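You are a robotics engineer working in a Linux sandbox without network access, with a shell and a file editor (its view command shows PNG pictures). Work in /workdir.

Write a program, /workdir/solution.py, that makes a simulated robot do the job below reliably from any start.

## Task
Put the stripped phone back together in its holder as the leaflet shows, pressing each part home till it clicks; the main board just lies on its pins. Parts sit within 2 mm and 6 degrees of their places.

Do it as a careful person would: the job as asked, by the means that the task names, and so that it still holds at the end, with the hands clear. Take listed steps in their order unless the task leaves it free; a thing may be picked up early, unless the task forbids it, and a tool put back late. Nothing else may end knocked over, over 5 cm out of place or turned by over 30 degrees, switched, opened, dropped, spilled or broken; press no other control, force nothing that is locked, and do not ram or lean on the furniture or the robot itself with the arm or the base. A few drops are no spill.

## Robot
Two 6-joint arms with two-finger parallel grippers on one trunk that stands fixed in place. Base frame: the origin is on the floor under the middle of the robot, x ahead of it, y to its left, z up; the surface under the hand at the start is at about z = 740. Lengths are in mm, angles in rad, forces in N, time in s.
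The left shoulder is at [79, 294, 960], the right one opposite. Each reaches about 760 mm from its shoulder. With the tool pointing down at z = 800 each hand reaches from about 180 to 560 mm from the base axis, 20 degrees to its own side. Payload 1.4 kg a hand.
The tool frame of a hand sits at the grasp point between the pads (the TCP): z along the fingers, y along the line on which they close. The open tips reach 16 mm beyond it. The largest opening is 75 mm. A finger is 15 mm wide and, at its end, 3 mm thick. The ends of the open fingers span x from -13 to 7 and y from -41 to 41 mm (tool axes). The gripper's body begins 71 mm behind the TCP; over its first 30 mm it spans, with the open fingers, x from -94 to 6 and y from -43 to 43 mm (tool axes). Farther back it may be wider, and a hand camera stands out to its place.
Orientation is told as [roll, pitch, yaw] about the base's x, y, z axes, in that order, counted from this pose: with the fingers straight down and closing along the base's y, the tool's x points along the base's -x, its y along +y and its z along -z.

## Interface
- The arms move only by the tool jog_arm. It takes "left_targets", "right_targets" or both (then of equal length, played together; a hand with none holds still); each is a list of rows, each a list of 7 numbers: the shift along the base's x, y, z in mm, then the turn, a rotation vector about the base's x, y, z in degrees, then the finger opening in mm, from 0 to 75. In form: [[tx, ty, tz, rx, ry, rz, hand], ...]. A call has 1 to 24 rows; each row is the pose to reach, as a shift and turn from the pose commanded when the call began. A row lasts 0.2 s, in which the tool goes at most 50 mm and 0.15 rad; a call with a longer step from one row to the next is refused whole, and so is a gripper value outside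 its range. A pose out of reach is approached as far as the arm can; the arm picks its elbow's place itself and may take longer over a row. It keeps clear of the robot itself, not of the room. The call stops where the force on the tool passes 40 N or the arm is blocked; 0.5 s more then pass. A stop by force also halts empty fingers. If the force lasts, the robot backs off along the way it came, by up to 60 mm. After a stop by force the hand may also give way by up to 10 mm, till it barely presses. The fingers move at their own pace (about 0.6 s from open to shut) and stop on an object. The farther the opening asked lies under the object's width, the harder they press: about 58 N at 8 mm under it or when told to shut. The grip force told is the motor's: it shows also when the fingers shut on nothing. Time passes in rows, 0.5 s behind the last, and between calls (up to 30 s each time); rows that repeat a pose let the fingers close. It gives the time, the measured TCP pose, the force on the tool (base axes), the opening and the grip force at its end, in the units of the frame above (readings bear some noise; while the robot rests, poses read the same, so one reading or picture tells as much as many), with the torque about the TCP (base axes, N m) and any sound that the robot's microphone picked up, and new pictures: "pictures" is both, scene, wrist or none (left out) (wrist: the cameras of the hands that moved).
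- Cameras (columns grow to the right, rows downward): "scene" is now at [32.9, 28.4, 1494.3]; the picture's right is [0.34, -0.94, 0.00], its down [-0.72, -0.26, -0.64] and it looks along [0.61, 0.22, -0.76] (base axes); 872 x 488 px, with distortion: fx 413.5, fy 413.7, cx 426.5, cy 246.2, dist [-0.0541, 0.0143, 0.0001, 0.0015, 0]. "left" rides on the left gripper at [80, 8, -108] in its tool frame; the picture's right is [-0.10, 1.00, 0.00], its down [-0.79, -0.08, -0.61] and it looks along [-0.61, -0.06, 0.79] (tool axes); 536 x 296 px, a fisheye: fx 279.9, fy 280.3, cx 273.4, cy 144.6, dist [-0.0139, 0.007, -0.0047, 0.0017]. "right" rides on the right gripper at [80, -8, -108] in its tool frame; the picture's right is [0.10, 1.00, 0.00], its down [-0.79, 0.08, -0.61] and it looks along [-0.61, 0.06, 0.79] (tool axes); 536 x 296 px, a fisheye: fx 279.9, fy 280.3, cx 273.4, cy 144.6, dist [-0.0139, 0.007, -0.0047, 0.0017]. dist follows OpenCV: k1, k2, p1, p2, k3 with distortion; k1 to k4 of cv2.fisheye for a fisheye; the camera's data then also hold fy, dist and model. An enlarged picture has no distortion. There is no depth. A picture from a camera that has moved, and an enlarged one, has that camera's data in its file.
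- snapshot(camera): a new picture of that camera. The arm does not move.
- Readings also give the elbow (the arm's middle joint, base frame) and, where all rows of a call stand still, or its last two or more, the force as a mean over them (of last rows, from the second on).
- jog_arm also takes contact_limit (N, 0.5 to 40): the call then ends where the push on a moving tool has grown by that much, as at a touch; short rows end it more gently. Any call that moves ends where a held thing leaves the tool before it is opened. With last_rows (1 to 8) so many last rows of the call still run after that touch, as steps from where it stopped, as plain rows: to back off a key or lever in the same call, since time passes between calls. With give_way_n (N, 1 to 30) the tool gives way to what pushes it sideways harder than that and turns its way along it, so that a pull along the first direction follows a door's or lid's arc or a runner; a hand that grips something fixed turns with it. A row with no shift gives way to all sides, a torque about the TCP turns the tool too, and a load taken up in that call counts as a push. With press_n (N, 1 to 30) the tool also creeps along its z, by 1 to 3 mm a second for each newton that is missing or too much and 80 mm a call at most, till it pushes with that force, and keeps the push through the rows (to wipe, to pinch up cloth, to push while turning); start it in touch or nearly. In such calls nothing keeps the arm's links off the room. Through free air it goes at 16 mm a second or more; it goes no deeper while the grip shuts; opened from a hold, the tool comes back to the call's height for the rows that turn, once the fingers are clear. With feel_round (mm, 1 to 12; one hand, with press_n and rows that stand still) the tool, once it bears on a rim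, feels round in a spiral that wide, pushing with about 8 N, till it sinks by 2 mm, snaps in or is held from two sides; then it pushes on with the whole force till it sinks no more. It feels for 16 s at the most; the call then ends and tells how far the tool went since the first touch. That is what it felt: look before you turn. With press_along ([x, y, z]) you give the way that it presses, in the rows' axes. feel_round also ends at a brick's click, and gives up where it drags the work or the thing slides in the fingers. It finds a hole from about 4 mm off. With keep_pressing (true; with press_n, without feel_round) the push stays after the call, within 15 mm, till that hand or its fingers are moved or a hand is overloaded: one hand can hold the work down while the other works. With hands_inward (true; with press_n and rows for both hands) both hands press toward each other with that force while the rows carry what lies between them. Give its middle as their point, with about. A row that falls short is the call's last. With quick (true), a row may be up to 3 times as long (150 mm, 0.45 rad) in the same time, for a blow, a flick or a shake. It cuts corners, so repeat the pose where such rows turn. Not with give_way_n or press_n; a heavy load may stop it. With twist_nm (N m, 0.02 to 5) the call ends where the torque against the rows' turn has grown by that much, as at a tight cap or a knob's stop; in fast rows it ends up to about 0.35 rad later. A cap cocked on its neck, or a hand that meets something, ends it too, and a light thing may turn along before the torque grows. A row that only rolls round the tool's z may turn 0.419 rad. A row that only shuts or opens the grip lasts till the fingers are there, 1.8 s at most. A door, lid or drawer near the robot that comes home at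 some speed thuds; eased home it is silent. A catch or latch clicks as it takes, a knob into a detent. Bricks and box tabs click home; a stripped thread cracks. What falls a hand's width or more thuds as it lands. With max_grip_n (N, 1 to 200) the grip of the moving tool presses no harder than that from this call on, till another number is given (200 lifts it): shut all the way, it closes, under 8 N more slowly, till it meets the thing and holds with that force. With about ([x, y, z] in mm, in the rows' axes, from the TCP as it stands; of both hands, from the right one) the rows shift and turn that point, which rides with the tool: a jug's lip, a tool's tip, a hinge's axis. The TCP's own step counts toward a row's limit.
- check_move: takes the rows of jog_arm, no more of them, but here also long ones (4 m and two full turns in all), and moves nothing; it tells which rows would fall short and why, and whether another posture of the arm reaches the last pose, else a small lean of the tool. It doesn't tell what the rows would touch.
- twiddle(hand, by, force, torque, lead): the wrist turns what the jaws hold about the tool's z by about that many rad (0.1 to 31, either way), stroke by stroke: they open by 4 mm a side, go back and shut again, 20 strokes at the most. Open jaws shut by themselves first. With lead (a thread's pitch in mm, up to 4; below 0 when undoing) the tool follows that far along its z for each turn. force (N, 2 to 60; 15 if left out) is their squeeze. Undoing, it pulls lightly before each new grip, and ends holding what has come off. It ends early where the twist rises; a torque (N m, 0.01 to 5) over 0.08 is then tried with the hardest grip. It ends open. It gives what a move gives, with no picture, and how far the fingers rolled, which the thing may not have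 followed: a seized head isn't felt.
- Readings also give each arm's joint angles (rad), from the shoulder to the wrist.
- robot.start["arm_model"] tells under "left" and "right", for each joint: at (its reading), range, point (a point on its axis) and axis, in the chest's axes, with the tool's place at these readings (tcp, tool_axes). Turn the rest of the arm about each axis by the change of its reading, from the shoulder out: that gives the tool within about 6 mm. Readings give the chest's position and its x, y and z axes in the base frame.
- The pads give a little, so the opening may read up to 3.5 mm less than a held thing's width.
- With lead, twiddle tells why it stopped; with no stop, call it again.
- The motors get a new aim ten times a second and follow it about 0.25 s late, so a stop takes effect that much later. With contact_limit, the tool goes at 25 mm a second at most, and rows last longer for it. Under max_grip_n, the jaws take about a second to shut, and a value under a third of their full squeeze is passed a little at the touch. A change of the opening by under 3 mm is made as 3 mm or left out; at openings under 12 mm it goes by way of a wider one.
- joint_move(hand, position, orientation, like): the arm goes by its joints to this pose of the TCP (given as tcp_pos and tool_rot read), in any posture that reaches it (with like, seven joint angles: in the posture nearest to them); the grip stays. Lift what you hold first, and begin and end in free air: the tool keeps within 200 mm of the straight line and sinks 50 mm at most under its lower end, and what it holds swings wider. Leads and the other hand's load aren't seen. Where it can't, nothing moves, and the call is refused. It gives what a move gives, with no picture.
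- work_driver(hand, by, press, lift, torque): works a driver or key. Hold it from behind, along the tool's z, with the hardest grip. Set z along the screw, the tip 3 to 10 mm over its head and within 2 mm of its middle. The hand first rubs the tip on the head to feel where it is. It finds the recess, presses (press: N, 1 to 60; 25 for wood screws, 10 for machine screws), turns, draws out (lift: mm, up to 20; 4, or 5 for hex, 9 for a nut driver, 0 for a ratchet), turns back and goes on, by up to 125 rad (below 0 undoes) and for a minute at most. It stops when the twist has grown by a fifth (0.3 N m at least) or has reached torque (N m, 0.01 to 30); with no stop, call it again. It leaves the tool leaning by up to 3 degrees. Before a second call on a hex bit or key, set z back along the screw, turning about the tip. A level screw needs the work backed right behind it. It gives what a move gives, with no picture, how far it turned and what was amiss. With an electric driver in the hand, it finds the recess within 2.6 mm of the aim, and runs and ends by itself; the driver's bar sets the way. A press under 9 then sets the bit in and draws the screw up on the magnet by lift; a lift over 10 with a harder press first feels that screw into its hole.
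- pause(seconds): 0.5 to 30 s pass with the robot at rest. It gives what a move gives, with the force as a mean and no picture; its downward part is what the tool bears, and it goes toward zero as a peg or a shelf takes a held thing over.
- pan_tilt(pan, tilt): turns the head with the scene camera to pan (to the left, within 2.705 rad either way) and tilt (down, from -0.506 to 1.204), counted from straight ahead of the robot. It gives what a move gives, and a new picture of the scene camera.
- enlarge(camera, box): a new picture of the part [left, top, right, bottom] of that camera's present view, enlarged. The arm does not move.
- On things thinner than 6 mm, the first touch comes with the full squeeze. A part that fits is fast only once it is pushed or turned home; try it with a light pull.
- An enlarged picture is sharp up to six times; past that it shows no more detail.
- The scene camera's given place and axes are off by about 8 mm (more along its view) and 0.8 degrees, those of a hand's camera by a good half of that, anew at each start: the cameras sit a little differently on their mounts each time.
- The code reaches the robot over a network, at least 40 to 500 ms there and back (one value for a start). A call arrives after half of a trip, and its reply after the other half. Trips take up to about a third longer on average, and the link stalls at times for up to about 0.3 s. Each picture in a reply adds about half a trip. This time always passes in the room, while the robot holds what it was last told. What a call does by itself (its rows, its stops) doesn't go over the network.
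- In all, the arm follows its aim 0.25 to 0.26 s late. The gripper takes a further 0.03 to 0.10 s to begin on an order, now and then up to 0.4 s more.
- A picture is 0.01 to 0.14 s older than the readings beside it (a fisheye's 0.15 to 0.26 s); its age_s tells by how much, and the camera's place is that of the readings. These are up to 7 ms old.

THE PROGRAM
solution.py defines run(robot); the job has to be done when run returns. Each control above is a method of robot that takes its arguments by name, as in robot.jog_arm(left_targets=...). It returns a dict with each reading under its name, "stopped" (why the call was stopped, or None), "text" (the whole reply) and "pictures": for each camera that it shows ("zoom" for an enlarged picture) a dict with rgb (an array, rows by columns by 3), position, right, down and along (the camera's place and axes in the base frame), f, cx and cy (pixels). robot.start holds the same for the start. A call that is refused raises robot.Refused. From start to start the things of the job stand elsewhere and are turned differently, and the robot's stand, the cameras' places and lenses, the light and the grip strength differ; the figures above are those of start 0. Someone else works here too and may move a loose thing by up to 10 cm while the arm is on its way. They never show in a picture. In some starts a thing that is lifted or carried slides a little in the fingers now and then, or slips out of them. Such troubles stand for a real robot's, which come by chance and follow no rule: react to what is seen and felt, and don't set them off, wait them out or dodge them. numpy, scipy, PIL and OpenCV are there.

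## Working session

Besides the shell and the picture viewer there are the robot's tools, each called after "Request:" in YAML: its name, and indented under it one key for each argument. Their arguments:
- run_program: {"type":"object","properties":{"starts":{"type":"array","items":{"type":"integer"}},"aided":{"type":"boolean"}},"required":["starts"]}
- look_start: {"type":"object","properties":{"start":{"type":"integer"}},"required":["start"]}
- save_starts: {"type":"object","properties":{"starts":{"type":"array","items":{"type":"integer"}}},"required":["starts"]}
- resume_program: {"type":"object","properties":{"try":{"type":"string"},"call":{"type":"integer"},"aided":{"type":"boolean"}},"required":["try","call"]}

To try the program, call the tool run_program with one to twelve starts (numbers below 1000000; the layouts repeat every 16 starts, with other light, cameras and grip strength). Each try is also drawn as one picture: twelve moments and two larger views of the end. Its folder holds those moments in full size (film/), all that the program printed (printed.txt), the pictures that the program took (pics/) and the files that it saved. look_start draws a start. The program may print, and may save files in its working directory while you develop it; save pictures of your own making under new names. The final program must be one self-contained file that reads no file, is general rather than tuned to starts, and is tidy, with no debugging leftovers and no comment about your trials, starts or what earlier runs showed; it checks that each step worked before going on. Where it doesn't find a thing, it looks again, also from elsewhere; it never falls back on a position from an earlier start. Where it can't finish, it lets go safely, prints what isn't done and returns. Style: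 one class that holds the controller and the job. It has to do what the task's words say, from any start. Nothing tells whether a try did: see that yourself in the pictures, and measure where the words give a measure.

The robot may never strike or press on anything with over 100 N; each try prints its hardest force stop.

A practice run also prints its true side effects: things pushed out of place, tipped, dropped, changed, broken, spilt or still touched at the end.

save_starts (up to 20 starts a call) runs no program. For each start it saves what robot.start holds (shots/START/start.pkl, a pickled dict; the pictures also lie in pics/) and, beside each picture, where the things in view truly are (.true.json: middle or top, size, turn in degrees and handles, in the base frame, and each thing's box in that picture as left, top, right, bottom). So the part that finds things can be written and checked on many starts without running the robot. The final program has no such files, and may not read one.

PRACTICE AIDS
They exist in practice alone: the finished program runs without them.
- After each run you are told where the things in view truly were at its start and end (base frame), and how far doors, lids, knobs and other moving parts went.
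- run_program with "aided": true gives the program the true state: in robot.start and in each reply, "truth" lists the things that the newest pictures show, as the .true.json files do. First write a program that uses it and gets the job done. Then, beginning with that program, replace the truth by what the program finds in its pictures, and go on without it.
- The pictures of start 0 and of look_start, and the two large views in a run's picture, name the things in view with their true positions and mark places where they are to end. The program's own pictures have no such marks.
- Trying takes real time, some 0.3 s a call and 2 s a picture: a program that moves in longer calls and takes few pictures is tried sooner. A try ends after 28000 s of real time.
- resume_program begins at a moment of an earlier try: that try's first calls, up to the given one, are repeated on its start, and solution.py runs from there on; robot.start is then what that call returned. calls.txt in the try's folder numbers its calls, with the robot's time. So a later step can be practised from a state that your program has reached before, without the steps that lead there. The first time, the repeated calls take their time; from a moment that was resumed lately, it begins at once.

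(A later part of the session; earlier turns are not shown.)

View /workdir/runs/040_start110/film.png

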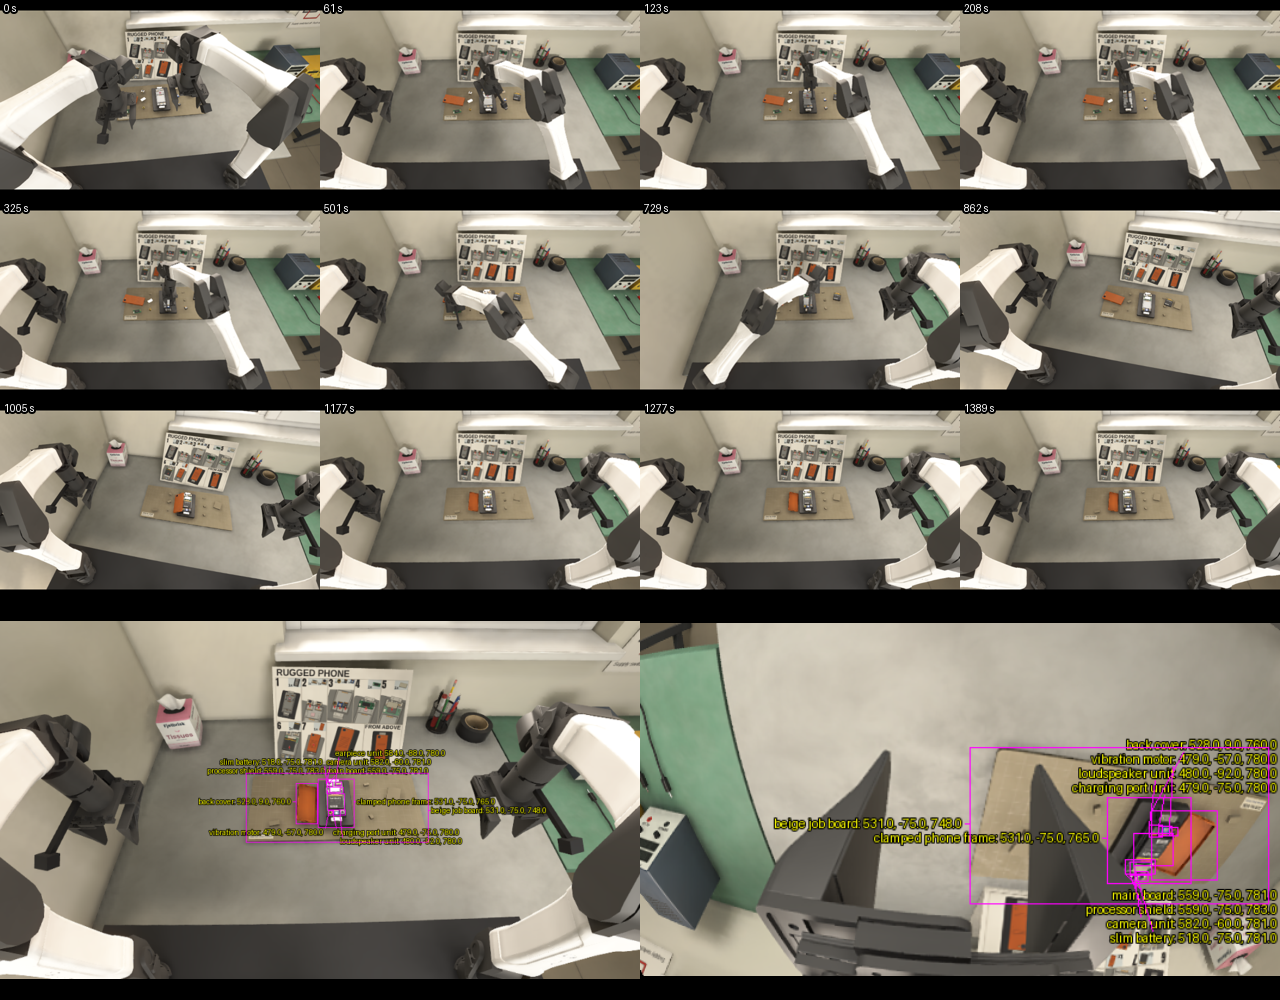

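View /workdir/runs/040_start114/film.png

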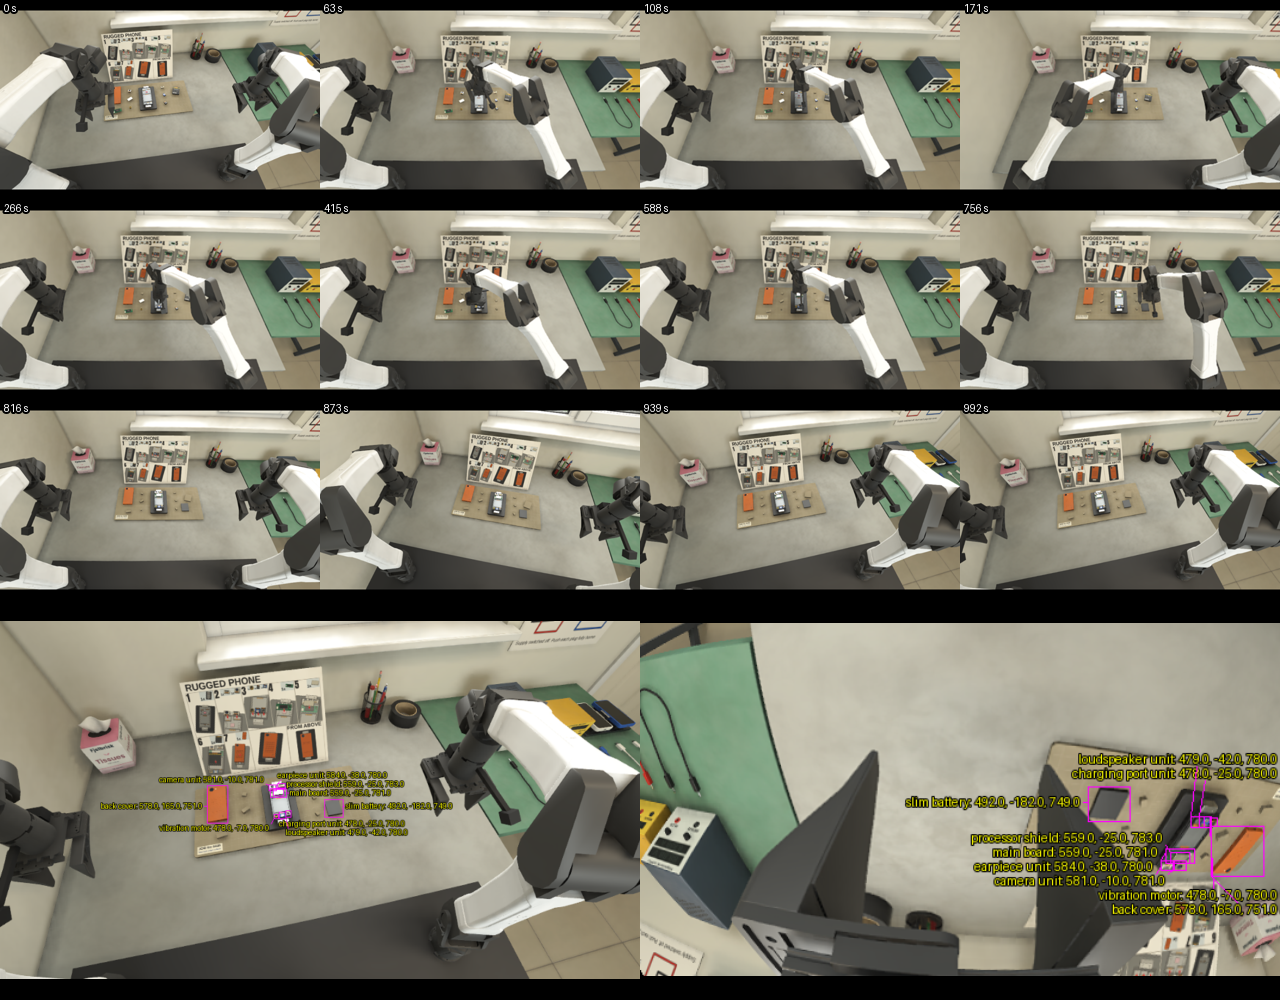

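```bash
cd /workdir; cat p2.py p3.py; cat last.py; cat dev.py; cat x0.py
```

```text
# ------------------------------------------------------------------------------------------ vision

def view_of(picture):
    """An enlarged picture as a pinhole view."""
    return Record(rgb=cv2.GaussianBlur(picture["rgb"].astype(np.float32), (0, 0), 0.8), f=picture["f"],
                  centre=np.array([picture["cx"], picture["cy"]]), size=np.array(picture["rgb"].shape[1::-1]),
                  given=camera_of(picture))


def camera_of(picture):
    return axes_at([picture["right"], picture["down"], picture["along"]], picture["position"])


def project(view, points):
    return points[..., :2] / np.maximum(points[..., 2:], 5) * view.f + view.centre


def rays_of(view, spots):
    return np.c_[(spots - view.centre) / view.f, np.ones(len(spots))]


def inside(view, spots, margin=5):
    return ((spots > margin) & (spots < view.size - margin)).all(-1)


def render(scene, rays):
    """What the camera's rays meet among (model, pose) pairs: its depth, pair, solid, material and tone."""
    met = Record(depth=np.full(len(rays), 1e6), pair=np.full(len(rays), -1), solid=np.zeros(len(rays), int),
                 material=np.zeros(len(rays), int), shade=np.zeros(len(rays)))
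    for index, (model, place) in enumerate(scene):
        back = inv(place)
        depth, solid, level = trace(model, back[None, :3, 3], rays @ back[:3, :3].T)
        near = depth < met.depth
        met.depth[near], met.pair[near], met.solid[near] = depth[near], index, solid[near]
        met.material[near], met.shade[near] = model.materials[solid[near]], model.shade * (1 - level[near])
    met.tone = TONES[met.material] - np.outer(met.shade, [1, 0, 0])
    return met


def samples_of(view, place, edges, counts):
    """Points on edges that are in the picture, with their spots and normals there and how a twist moves them."""
    edge = np.repeat(np.arange(len(counts)), counts)
    share = (np.arange(len(edge)) - (np.cumsum(counts) - counts)[edge] + 0.5) / counts[edge]
    along = edges[edge, 1] - edges[edge, 0]
    points = edges[edge, 0] + along * share[:, None]
    seen = apply(place, points)
    spots = project(view, seen)
    normals = (project(view, apply(place, points + 1e-3 * along)) - spots)[:, ::-1] * [-1, 1]
    normals /= norm(normals, axis=1, keepdims=True) + 1e-12
    scale = view.f / seen[:, 2]
    pull = np.c_[normals, -(normals * seen[:, :2]).sum(1) / seen[:, 2]] @ place[:3, :3] * scale[:, None]
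    samples = Record(edge=edge, points=points, depth=seen[:, 2], spots=spots, normals=normals, scale=scale,
                     slopes=np.c_[pull, np.cross(points, pull)])
    return only(samples, inside(view, spots) & (seen[:, 2] > 30))


def only(record, kept):
    return Record(**{key: value[kept] for key, value in vars(record).items()})


def outline(view, model, place, others=()):
    """Samples of the model's edges that show, each with the step in tone that is expected across it."""
    ends = project(view, apply(place, model.edges))
    counts = np.clip(norm(ends[:, 1] - ends[:, 0], axis=1) / 8 + 0.82, 0, 80).astype(int)
    samples = samples_of(view, place, model.edges, counts)
    sides = [render([(model, place), *others], rays_of(view, samples.spots + way * samples.normals))
             for way in (-0.4, 0.4)]
    own = [(side.pair == 0) & (side.solid == model.owners[samples.edge]) & (np.abs(side.depth - samples.depth) < 0.8)
           for side in sides]
    hidden = [(side.depth < samples.depth - 0.8) | (MATERIALS[side.material] == "hand") for side in sides]
    samples.step = sides[1].tone - sides[0].tone
    samples.unsure = (SHINY[sides[0].material] | SHINY[sides[1].material]) & (np.abs(samples.step[:, 0]) < 0.7)
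    toward = inv(place)[:3, 3] - samples.points
    shaded = (model.feet[samples.edge] & (np.abs(sides[0].depth - sides[1].depth) < 0.6)
              & (toward[:, 2] < 0.9 * norm(toward, axis=1)))
    crease = own[0] & samples.unsure & (np.abs(samples.step[:, 0]) > 0.37)
    border = (own[0] != own[1]) & (norm(samples.step, axis=1) > 0.2)
    return only(samples, (crease | border) & ~hidden[0] & ~hidden[1] & ~shaded)


def finger_outline(view, opening, place):
    """Samples of the outlines of both fingers, for the tool at that place."""
    edges = np.array([stretch[:2] for stretch in FINGER_OUTLINE]) + [0, opening / 2, 0]
    samples = samples_of(view, place, np.vstack([edges, edges[:, ::-1] * [1, -1, 1]]),
                         np.array([stretch[2] for stretch in FINGER_OUTLINE] * 2))
    samples.step = np.tile([1.0, 0, 0], (len(samples.edge), 1))
    samples.unsure = np.zeros(len(samples.edge), bool)
    return samples


def profiles(view, samples, reach):
    """Across each sample: the offsets, the picture's slope there, and how well that is the expected step."""
    offsets = np.arange(-reach - 1, reach + 1.1)
    lines = samples.spots[:, None] + offsets[:, None] * samples.normals[:, None]
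    aside = samples.normals[:, None, ::-1] * [1, -1]
    colours = sum(pixels(view.rgb, lines + way * aside) for way in (-2, 0, 2)) / 3
    tone = tones(colours)
    change = tone[:, 2:] - tone[:, :-2]
    way = samples.step * ~np.outer(samples.unsure, [True, False, False])
    free = 0.5 * samples.unsure
    match = (change @ way[..., None])[..., 0] + np.abs(change[..., 0]) * free[:, None]
    return offsets[1:-1], colours[:, 2:] - colours[:, :-2], match / np.hypot(norm(way, axis=1), free)[:, None]


def sweep(view, samples, spread, reach):
    """The twist within that spread that lays the samples best on edges, sought three directions at a time."""
    offsets, _, match = profiles(view, samples, reach)
    match = np.clip(match, 0, 0.15) + 0.1 * np.clip(match, 0, 1)
    match = cv2.GaussianBlur(match, (2 * (reach // 4) + 1, 1), reach / 12 + 0.3)
    root = np.linalg.cholesky(spread)
    _, sizes, ways = np.linalg.svd(samples.slopes @ root, full_matrices=False)
    ways = ways @ root.T * np.minimum(3, 0.7 * reach * np.sqrt(len(match)) / (sizes + 1e-9))[:, None]
    grid = np.mgrid[-1:1:17j, -1:1:17j, -1:1:13j].reshape(3, -1).T
    best = np.zeros(6)
    for first, span in ((0, 1), (3, 1), (0, 0.3), (2, 0.4)):
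        twists = best + span * grid @ ways[first:first + 3]
        index = np.clip(np.rint(twists @ samples.slopes.T - offsets[0]).astype(int), 0, len(offsets) - 1)
        score = match[np.arange(len(match)), index].mean(1)
        best = twists[np.argmax(score * (1 - 0.01 * ((twists @ inv(spread)) * twists).sum(1)))]
    return best


def edge_offsets(view, samples, reach):
    """Where the edge within each sample's reach lies, and whether there is one."""
    offsets, slope, match = profiles(view, samples, np.rint(np.max(reach)) + 1)
    rows, far = np.arange(len(match)), np.abs(offsets) / np.rint(reach).reshape(-1, 1)
    peak = np.where(far <= 1, match * np.exp(-0.5 * far ** 2), -9)[:, 1:-1].argmax(1) + 1
    found = match[rows, peak] > 0.04
    height = (slope @ slope[rows, peak][..., None])[..., 0]
    for _ in range(2):
        peak = np.clip(peak + height[rows[:, None], peak[:, None] + [-1, 0, 1]].argmax(1) - 1, 1, len(offsets) - 2)
    before, top, after = (height[rows, peak + k] for k in (-1, 0, 1))
    found &= (top >= before) & (top >= after)
    return offsets[peak] + 0.5 * (before - after) / np.minimum(before - 2 * top + after, -1e-9), found


def fit(view, sampler, guess, spread):
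    """Fit the edges that the sampler gives for a pose to the picture, near a guess with that covariance.
    Edges may seem shifted toward their dark side, and the whole thing a little swollen: both are fitted along.
    Gives the pose, its covariance, and the share and number of the samples that agree."""
    result = Record(place=guess, prior=spread, spread=spread, share=0.0, count=0)
    samples = sampler(guess)
    if len(samples.edge) < 12:
        return result
    reach = min(60, 3 * np.sqrt(np.mean((samples.slopes @ spread) * samples.slopes) * 6))
    place, narrowing = guess, 1.0
    while reach * narrowing > 5 and len(samples.edge) >= 12:
        place = place @ motion(sweep(view, samples, spread * narrowing ** 2, int(reach * narrowing) + 2))
        samples = sampler(place)
        narrowing *= 0.4
    prior = np.diag(np.r_[np.zeros(6), 4.0, 200.0])
    prior[:6, :6] = inv(spread)
    for stage, units in enumerate((4.5, 3, 3)):
        if len(samples.edge) < 12:
            return result
        unit = np.maximum(1, 0.18 * samples.scale)
        reach = np.rint(units * unit)
        offsets, found = edge_offsets(view, samples, reach)
        outward = samples.points - samples.points.mean(0)
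        matrix = np.c_[samples.slopes, -np.tanh(3 * samples.step[:, 0]) * ~samples.unsure,
                       (samples.slopes[:, :3] * outward).sum(1) / norm(outward, axis=1).mean()]
        start = np.r_[twist_of(inv(place) @ guess), 0, 0]
        noise = 0.25 + np.bincount(samples.edge)[samples.edge] * ((0.04 * samples.scale) ** 2 + 0.02)
        change = np.zeros(8)
        for width in (1, 0.6, 0.4, 0.3, 0.3, 0.3):
            weights = found / (1 + ((offsets - matrix @ change) / (width * reach)) ** 2) ** 2 / noise
            information = matrix.T * weights @ matrix
            change = solve(information + prior, matrix.T @ (weights * offsets) + prior @ start)
        place = place @ motion(change[:6])
        agree = found & (np.abs(offsets - matrix @ change) < 1.2 * unit)
        samples = sampler(place) if stage == 0 else moved(samples, change[:6])
    return Record(place=place, prior=spread, spread=inv(information + prior)[:6, :6], share=agree.mean(),
                  count=len(agree))


def moved(samples, twist):
    samples.spots = samples.spots + samples.normals * (samples.slopes @ twist)[:, None]
    return samples


def evidence(view, model, place, others):
    """How well the model at that place explains what the other things leave unexplained there, up to 1."""
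    spots = project(view, apply(place, model.edges.reshape(-1, 3)))
    margin = 0.2 * np.ptp(spots, axis=0)
    grid = np.dstack(np.meshgrid(*np.linspace(spots.min(0) - margin, spots.max(0) + margin, 40).T))
    shown = inside(view, grid).ravel()
    rays = rays_of(view, grid.reshape(-1, 2)[shown])
    there, absent = render([(model, place), *others], rays), render(others, rays)
    own = there.pair == 0
    if own.sum() < 100 or own.all():
        return 0.0
    seen = tones(pixels(view.rgb, grid)).reshape(-1, 3)[shown]
    seen -= np.clip(np.median((seen - there.tone)[~own], axis=0), -0.3, 0.3)
    for met in (there, absent):
        faces = (met.pair * len(COLOURS) + met.material) * 2 + (met.shade > 0.2)
        for face in np.unique(faces[SHINY[met.material]]):
            met.tone[faces == face] += np.clip(np.median((seen - met.tone)[faces == face], axis=0), -0.5, 0.5)
    misfits = [np.tanh((((seen - met.tone) * [1, 0.7, 0.7]) ** 2).sum(1) / 0.6) for met in (there, absent)]
    return 1 - (misfits[0].mean() + 0.02) / (misfits[1].mean() + 0.02)


def mosaic(view, tiles):
    """A view, magnified and overlaid with closer ones from the same place."""
    zoom = tiles[0].f / view.f
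    rgb = cv2.resize(view.rgb, None, fx=zoom, fy=zoom)
    whole = Record(rgb=rgb, f=tiles[0].f, centre=(view.centre + 0.5) * zoom - 0.5, size=np.array(rgb.shape[1::-1]),
                   given=view.given)
    for tile in tiles:
        ratio = whole.f / tile.f
        cv2.warpAffine(tile.rgb, np.c_[ratio * np.eye(2), whole.centre - ratio * tile.centre], tuple(whole.size),
                       rgb, borderMode=cv2.BORDER_TRANSPARENT)
    return whole


def search(view, item, middle, span, swing=np.pi, count=1):
    """The likeliest poses of an item that lies on the level of a pose, within a span of it: the picture is
    laid flat on the item's top and matched with a drawing of the item, turned all ways."""
    cell = min(item.size[:2].mean() / 20, 2.5)
    half = int(norm(item.size[:2]) / 2 / cell + 7)
    level = middle @ pose(z=item.size[2])

    def grid(nx, ny):
        y, x = np.mgrid[-ny:ny + 1, -nx:nx + 1] * cell
        return apply(level, np.dstack([x, y, 0 * x]))

    steps = (np.array(span) / cell).astype(int)
    spots = project(view, grid(*steps + half))
    blur = 0.35 * cell * view.f / level[2, 3]
    flat = cv2.GaussianBlur(tones(pixels(cv2.GaussianBlur(view.rgb, (0, 0), blur), spots)), (0, 0), 0.6)
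    slope = np.array(np.gradient(flat, axis=(0, 1))) * inside(view, spots, 2)[..., None]
    slope /= np.sqrt((slope ** 2).sum((0, 3), keepdims=True) + 0.05 ** 2)
    feature = -(np.gradient(slope[0], axis=0) + np.gradient(slope[1], axis=1)).astype(np.float32)
    rays = grid(half, half).reshape(-1, 3)
    best = np.zeros(2 * steps[::-1] + 1, np.float32)
    angles = np.zeros_like(best)
    swing = min(swing, np.pi / item.turns) if item.turns else 0
    for angle in np.linspace(-swing, swing, 2 * int(np.ceil(swing / 0.132)) + 1):
        met = render([(item.model, middle @ pose(yaw=angle))], rays)
        for gleam in (0.4, -0.5) if SHINY[item.model.materials[0]] else (0,):
            drawing = met.tone - TONES[0] + np.outer(SHINY[met.material], [gleam, 0, 0])
            drawing = cv2.GaussianBlur(drawing.reshape(2 * half + 1, -1, 3).astype(np.float32), (0, 0), 0.7)
            weight = np.sqrt((np.array(np.gradient(drawing, axis=(0, 1))) ** 2).sum((0, 3))).sum()
            score = cv2.matchTemplate(feature, drawing, cv2.TM_CCORR) / weight
            angles[score > best] = angle
            best = np.maximum(best, score)
    found = []
    for _ in range(count):
        _, score, _, (x, y) = cv2.minMaxLoc(best)
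        found.append((score, middle @ pose(*(np.array([x, y]) - steps) * cell, 0, angles[y, x])))
        cv2.circle(best, (x, y), 8, 0, -1)
    return found


# -------------------------------------------------------------------------------------- kinematics

JOINTS = [0, 1, 3, 4, 5, 6]
SHOULDER = np.arange(6) == 1
STIFFNESS = np.array([80, 80, 85, 16, 8, 8]) * 1e3
FRICTION = np.array([[17, 60, 32, 21, 18, 21], [17, 47, 30, 21, 18, 21]]) * 1e-3
SCATTER = np.array([1.5, 4.0, 6.0, 2.8, 1.8, 1.6]) * 1e-3
PULSE_SHARE = np.array([0.42, 0.62, 0.58, 0.42, 0.37, 0.37])
SLIDING_SHARE = np.array([0.3, 0.5, 0.4, 0.55, 0.55, 0.5])


def forward(arm, angles):
    """The tool's pose in the base frame, and the twist of the TCP for each joint."""
    chain, axes, points = arm.chest, [], []
    for axis, point, turn in zip(arm.axes, arm.points, angles - arm.zero):
        axes.append(chain[:3, :3] @ axis)
        points.append(apply(chain, point))
        step = motion([0, 0, 0, *axis * turn])
        step[:3, 3] = point - step[:3, :3] @ point
        chain = chain @ step
    tool = chain @ arm.tool
    return tool, np.vstack([np.cross(axes, tool[:3, 3] - points).T, np.transpose(axes)])


def shift_and_turn(start, end):
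    return np.r_[end[:3, 3] - start[:3, 3], twist_of(end @ inv(start))[3:]]


def backward(arm, target, angles=(0.3, 0.8, 1.3, 0.8, 1.57, 0)):
    """The joint angles for a pose in the base frame, or None."""
    angles, weights = np.array(angles, float), np.repeat([1, 200], 3)
    for _ in range(40):
        tool, jacobian = forward(arm, angles)
        error, jacobian = weights * shift_and_turn(tool, target), jacobian * weights[:, None]
        if norm(error) < 0.01:
            return angles
        step = solve(jacobian.T @ jacobian + 20 * np.eye(6), jacobian.T @ error)
        angles = angles + step * min(1, 0.4 / np.abs(step).max())
        angles[2] = max(angles[2], 0.05)
    return None


def leeway(arm, angles):
    """How far the joints are from the ends of their working range; the elbow needs three times as much."""
    if angles is None:
        return -1.0
    return (np.minimum(angles - arm.low, arm.high - angles) / [1, 1, 3, 1, 1, 1]).min()


def tool_read(reading, name):
    turn = Rotation.from_euler("xyz", reading[name + "_tool_rot"]).as_matrix() @ np.diag([-1, 1, -1])
    return axes_at(turn.T, reading[name + "_tcp_pos"])
import sys,glob,cv2,numpy as np
# last.py run n0 n1 cols size : montage of pictures n0..n1 (python slice) of a run
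run=sys.argv[1]; fs=sorted(glob.glob(f'runs/{run}/pics/*.png'))
a,b=int(sys.argv[2]),int(sys.argv[3]); cols=int(sys.argv[4]); S=int(sys.argv[5])
fs=fs[a:b if b else None]
T=[]
for f in fs:
    im=cv2.imread(f); k=S/max(im.shape[:2]); im=cv2.resize(im,None,fx=k,fy=k,interpolation=cv2.INTER_AREA)
    t=np.zeros((S,S,3),np.uint8); t[:im.shape[0],:im.shape[1]]=im[:S,:S]
    cv2.putText(t,f.split('/')[-1][:-4],(3,14),0,0.45,(255,0,255),1); T.append(t)
while len(T)%cols: T.append(np.zeros_like(T[0]))
cv2.imwrite('pics/v.png',np.vstack([np.hstack(T[i:i+cols]) for i in range(0,len(T),cols)]))


import pickle, time, base64, traceback
CHECKPOINT = ''
np.set_printoptions(precision=2, suppress=True, linewidth=200)
NAMES = {'main board': 'main board', 'shield': 'processor shield', 'camera': 'camera unit', 'earpiece': 'earpiece unit', 'charging port': 'charging port unit',
         'loudspeaker': 'loudspeaker unit', 'motor': 'vibration motor', 'battery': 'slim battery', 'back cover': 'back cover'}


class Counting:
    def __init__(s, robot):
        s.r = robot; s.start = robot.start; s.Refused = robot.Refused; s.calls = 0; s.zooms = 0; s.truth = {}; s.log = []; s.real = []
    def __getattr__(s, k):
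        def call(**kw):
            t = time.time(); r = getattr(s.r, k)(**kw); s.real.append(time.time() - t); s.calls += 1; s.zooms += k == 'enlarge'
            for t in r.get('truth') or []: s.truth[t['name']] = t
            s.log.append((k, kw, {a: b for a, b in r.items() if a != 'pictures'}))
            return r
        return call


def fmt(w):
    if isinstance(w, tuple): return '(' + ' '.join(map(fmt, w)) + ')'
    if isinstance(w, np.ndarray) and w.shape == (6,): return '[' + ' '.join(f'{v:.1f}' for v in w * [1, 1, 1, 57.3, 57.3, 57.3]) + ']'
    if isinstance(w, (float, np.floating)): return f'{w:.2f}'
    return str(w)


class Dev(PhoneAssembly):
    def __init__(s, robot):
        s.fits = []; s.t0 = time.time(); s.moves = []; s.cks = {}; s.extra = []
        if CHECKPOINT:
            s.__dict__.update(pickle.loads(base64.b64decode(CHECKPOINT))); s.robot = Counting(robot); s.robot.calls = s.call0
            if s.__dict__.get('plan') and s.plan.arm.load and np.allclose(s.plan.arm.load.goal, PARTS[s.plan.arm.load.name].seat): s.plan.arm.load.goal = PARTS[s.plan.arm.load.name].seat
        else: super().__init__(Counting(robot))
    def keep(s):
        d = {k: v for k, v in s.__dict__.items() if k not in ('robot', 'fits', 't0', 'moves', 'cks', 'extra')}
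        d['reading'] = {k: v for k, v in s.reading.items() if k != 'pictures'}; d['call0'] = s.robot.calls
        s.cks[s.robot.calls] = pickle.dumps(d)
    def true(s, name):
        t = s.robot.truth.get(NAMES[name]); return ('true', t['centre'], t['yaw'], t.get('tilt'), t['foot_top_z']) if t else ''
    def note(s, *w):
        print(f'[{s.robot.calls} {s.reading["time"]:.0f}s]', *map(fmt, w))
    def next_step(s, name):
        s.keep(); s.note('-- step', name); super().next_step(name)
    def match(s, view, name, others, guess, *priors):
        r = super().match(view, name, others, guess, *priors); prior = r.prior
        keys = {id(s.phone): 'holder', id(FINGER): 'finger', id(PALM): 'palm', **{id(p.model): n for n, p in PARTS.items()}}
        s.fits.append(dict(n=s.robot.zooms - 1, call=s.robot.calls, name=name, done=tuple(s.done), others=[(keys.get(id(m), m), p) for m, p in others], guess=guess, prior=prior, place=r.place, share=r.share))
        s.note(f'    fit#{len(s.fits) - 1}', (name or 'H') + ('' if prior is priors[0] else ' WIDE'), r.share, r.count, twist_of(inv(guess) @ r.place), 'sd', np.sqrt(np.diag(r.spread))[:3])
        return r
    def nudge(s, arm, step):
        before = s.joints(arm); fr = arm.friction.copy()
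        super().nudge(arm, step)
        s.moves.append((arm.name, step, s.joints(arm) - before, fr, s.robot.calls))
    def take(s, reading):
        super().take(reading)
        if reading.get('heard'): s.note('HEARD', reading['heard'])
        if reading.get('stopped'): s.note('STOPPED', reading['stopped'], [s.width(a) for a in s.arms])
    def line_up(s, arm, held, goal, weights, tolerance, above=0.0):
        c = s.robot.calls
        try: super().line_up(arm, held, goal, weights, tolerance, above)
        finally: s.note('  lined', s.robot.calls - c, s.offset(arm, held, goal))
    def make_plan(s, name):
        t = time.process_time(); p = super().make_plan(name)
        s.note('PLAN', name, p.arm.name, round(np.degrees(p.turn)), round(np.degrees(p.lean)), p.total, 'from', twist_of(p.start), 'to', twist_of(p.goal), 'cpu', time.process_time() - t); return p
    def close_on(s, arm, name):
        try: super().close_on(arm, name)
        finally: s.note('  gripped', [(r[arm.name + '_opening'], r[arm.name + '_gripper_force']) for _, _, r in s.robot.log[-2:]], s.offset(arm, inv(s.plan.tool) @ s.plan.frame, s.places[name] @ s.plan.frame))
    def touch_down(s, arm, held, goal, shake=True):
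        super().touch_down(arm, held, goal, shake); s.note('  down', s.offset(arm, held, goal), s.reading[arm.name + '_contact_force'])
    def look_over(s, arm, name):
        v = super().look_over(arm, name)
        if arm.load: s.note('  seen', s.offset(arm, arm.load.place, PARTS[name].seat), s.true(name))
        return v
    def inspect(s, arm, name):
        super().inspect(arm, name); s.note('  INSPECTED', twist_of(inv(PARTS[name].seat) @ s.places[name]), s.astray(name, s.places[name]), s.true(name))
    def play(s, arm, path, opening=None, **o):
        super().play(arm, path, opening, **o)
        f = s.reading.get(arm.name + '_mean force')
        if f and f[2] > 12: s.note('  force', f, ((arm.command - arm.angles) * 1e3).round().astype(int).tolist())
    def calibrate(s, arm):
        super().calibrate(arm); s.note('CALIBRATED', s.state[:4], (s.state[arm.offsets] * 1e3).round().astype(int).tolist(), s.state[arm.slack])
    def find(s, name):
        super().find(name); s.note('FOUND', name, twist_of(s.places[name]), s.true(name))
    def save(s):
        s.keep()
        pickle.dump(dict(fits=s.fits, moves=s.moves, log=s.robot.log, state=s.state, extra=s.extra, cks=s.cks, real=s.robot.real), open('log.pkl', 'wb'))
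        print('calls', s.robot.calls, 'zooms', s.robot.zooms, 'sim', s.reading['time'], 'real', round(time.time() - s.t0), 'cpu', round(time.process_time()))


def run(robot):
    import sys
    out = sys.stdout; sys.stdout = open('notes.txt', 'w')
    job = Dev(robot)
    try: job.run()
    except Exception: traceback.print_exc(file=sys.stdout)
    finally:
        job.save(); sys.stdout.close(); sys.stdout = out
        print(*open('notes.txt').read().splitlines()[-2:], sep='\n')
```

```bash
cd /workdir; ls runs/040_start110/pics | wc -l; ls runs/040_start110/pics | tail -90 | tr '\n' ' '; python3 last.py 040_start110 -85 0 10 190; cp pics/v.png pics/v110.png; python3 last.py 040_start114 -95 -55 8 230; cp pics/v.png pics/v114.png
```

```text
342
822_zoom.json 822_zoom.png 843_scene.json 843_scene.png 844_zoom.json 844_zoom.png 845_zoom.json 845_zoom.png 846_zoom.json 846_zoom.png 850_zoom.json 850_zoom.png 853_scene.json 853_scene.png 854_zoom.json 854_zoom.png 855_zoom.json 855_zoom.png 856_zoom.json 856_zoom.png 860_zoom.json 860_zoom.png 862_scene.json 862_scene.png 863_zoom.json 863_zoom.png 864_zoom.json 864_zoom.png 865_zoom.json 865_zoom.png 868_zoom.json 868_zoom.png 870_scene.json 870_scene.png 871_zoom.json 871_zoom.png 872_zoom.json 872_zoom.png 873_zoom.json 873_zoom.png 876_zoom.json 876_zoom.png 879_scene.json 879_scene.png 880_zoom.json 880_zoom.png 881_zoom.json 881_zoom.png 882_zoom.json 882_zoom.png 885_zoom.json 885_zoom.png 887_scene.json 887_scene.png 888_zoom.json 888_zoom.png 889_zoom.json 889_zoom.png 890_zoom.json 890_zoom.png 893_zoom.json 893_zoom.png 895_scene.json 895_scene.png 896_zoom.json 896_zoom.png 897_zoom.json 897_zoom.png 898_zoom.json 898_zoom.png 902_zoom.json 902_zoom.png 905_zoom.json 905_zoom.png 906_zoom.json 906_zoom.png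 909_zoom.json 909_zoom.png 910_zoom.json 910_zoom.png 912_scene.json 912_scene.png 913_zoom.json 913_zoom.png 914_zoom.json 914_zoom.png 915_zoom.json 915_zoom.png 918_zoom.json 918_zoom.png 
```

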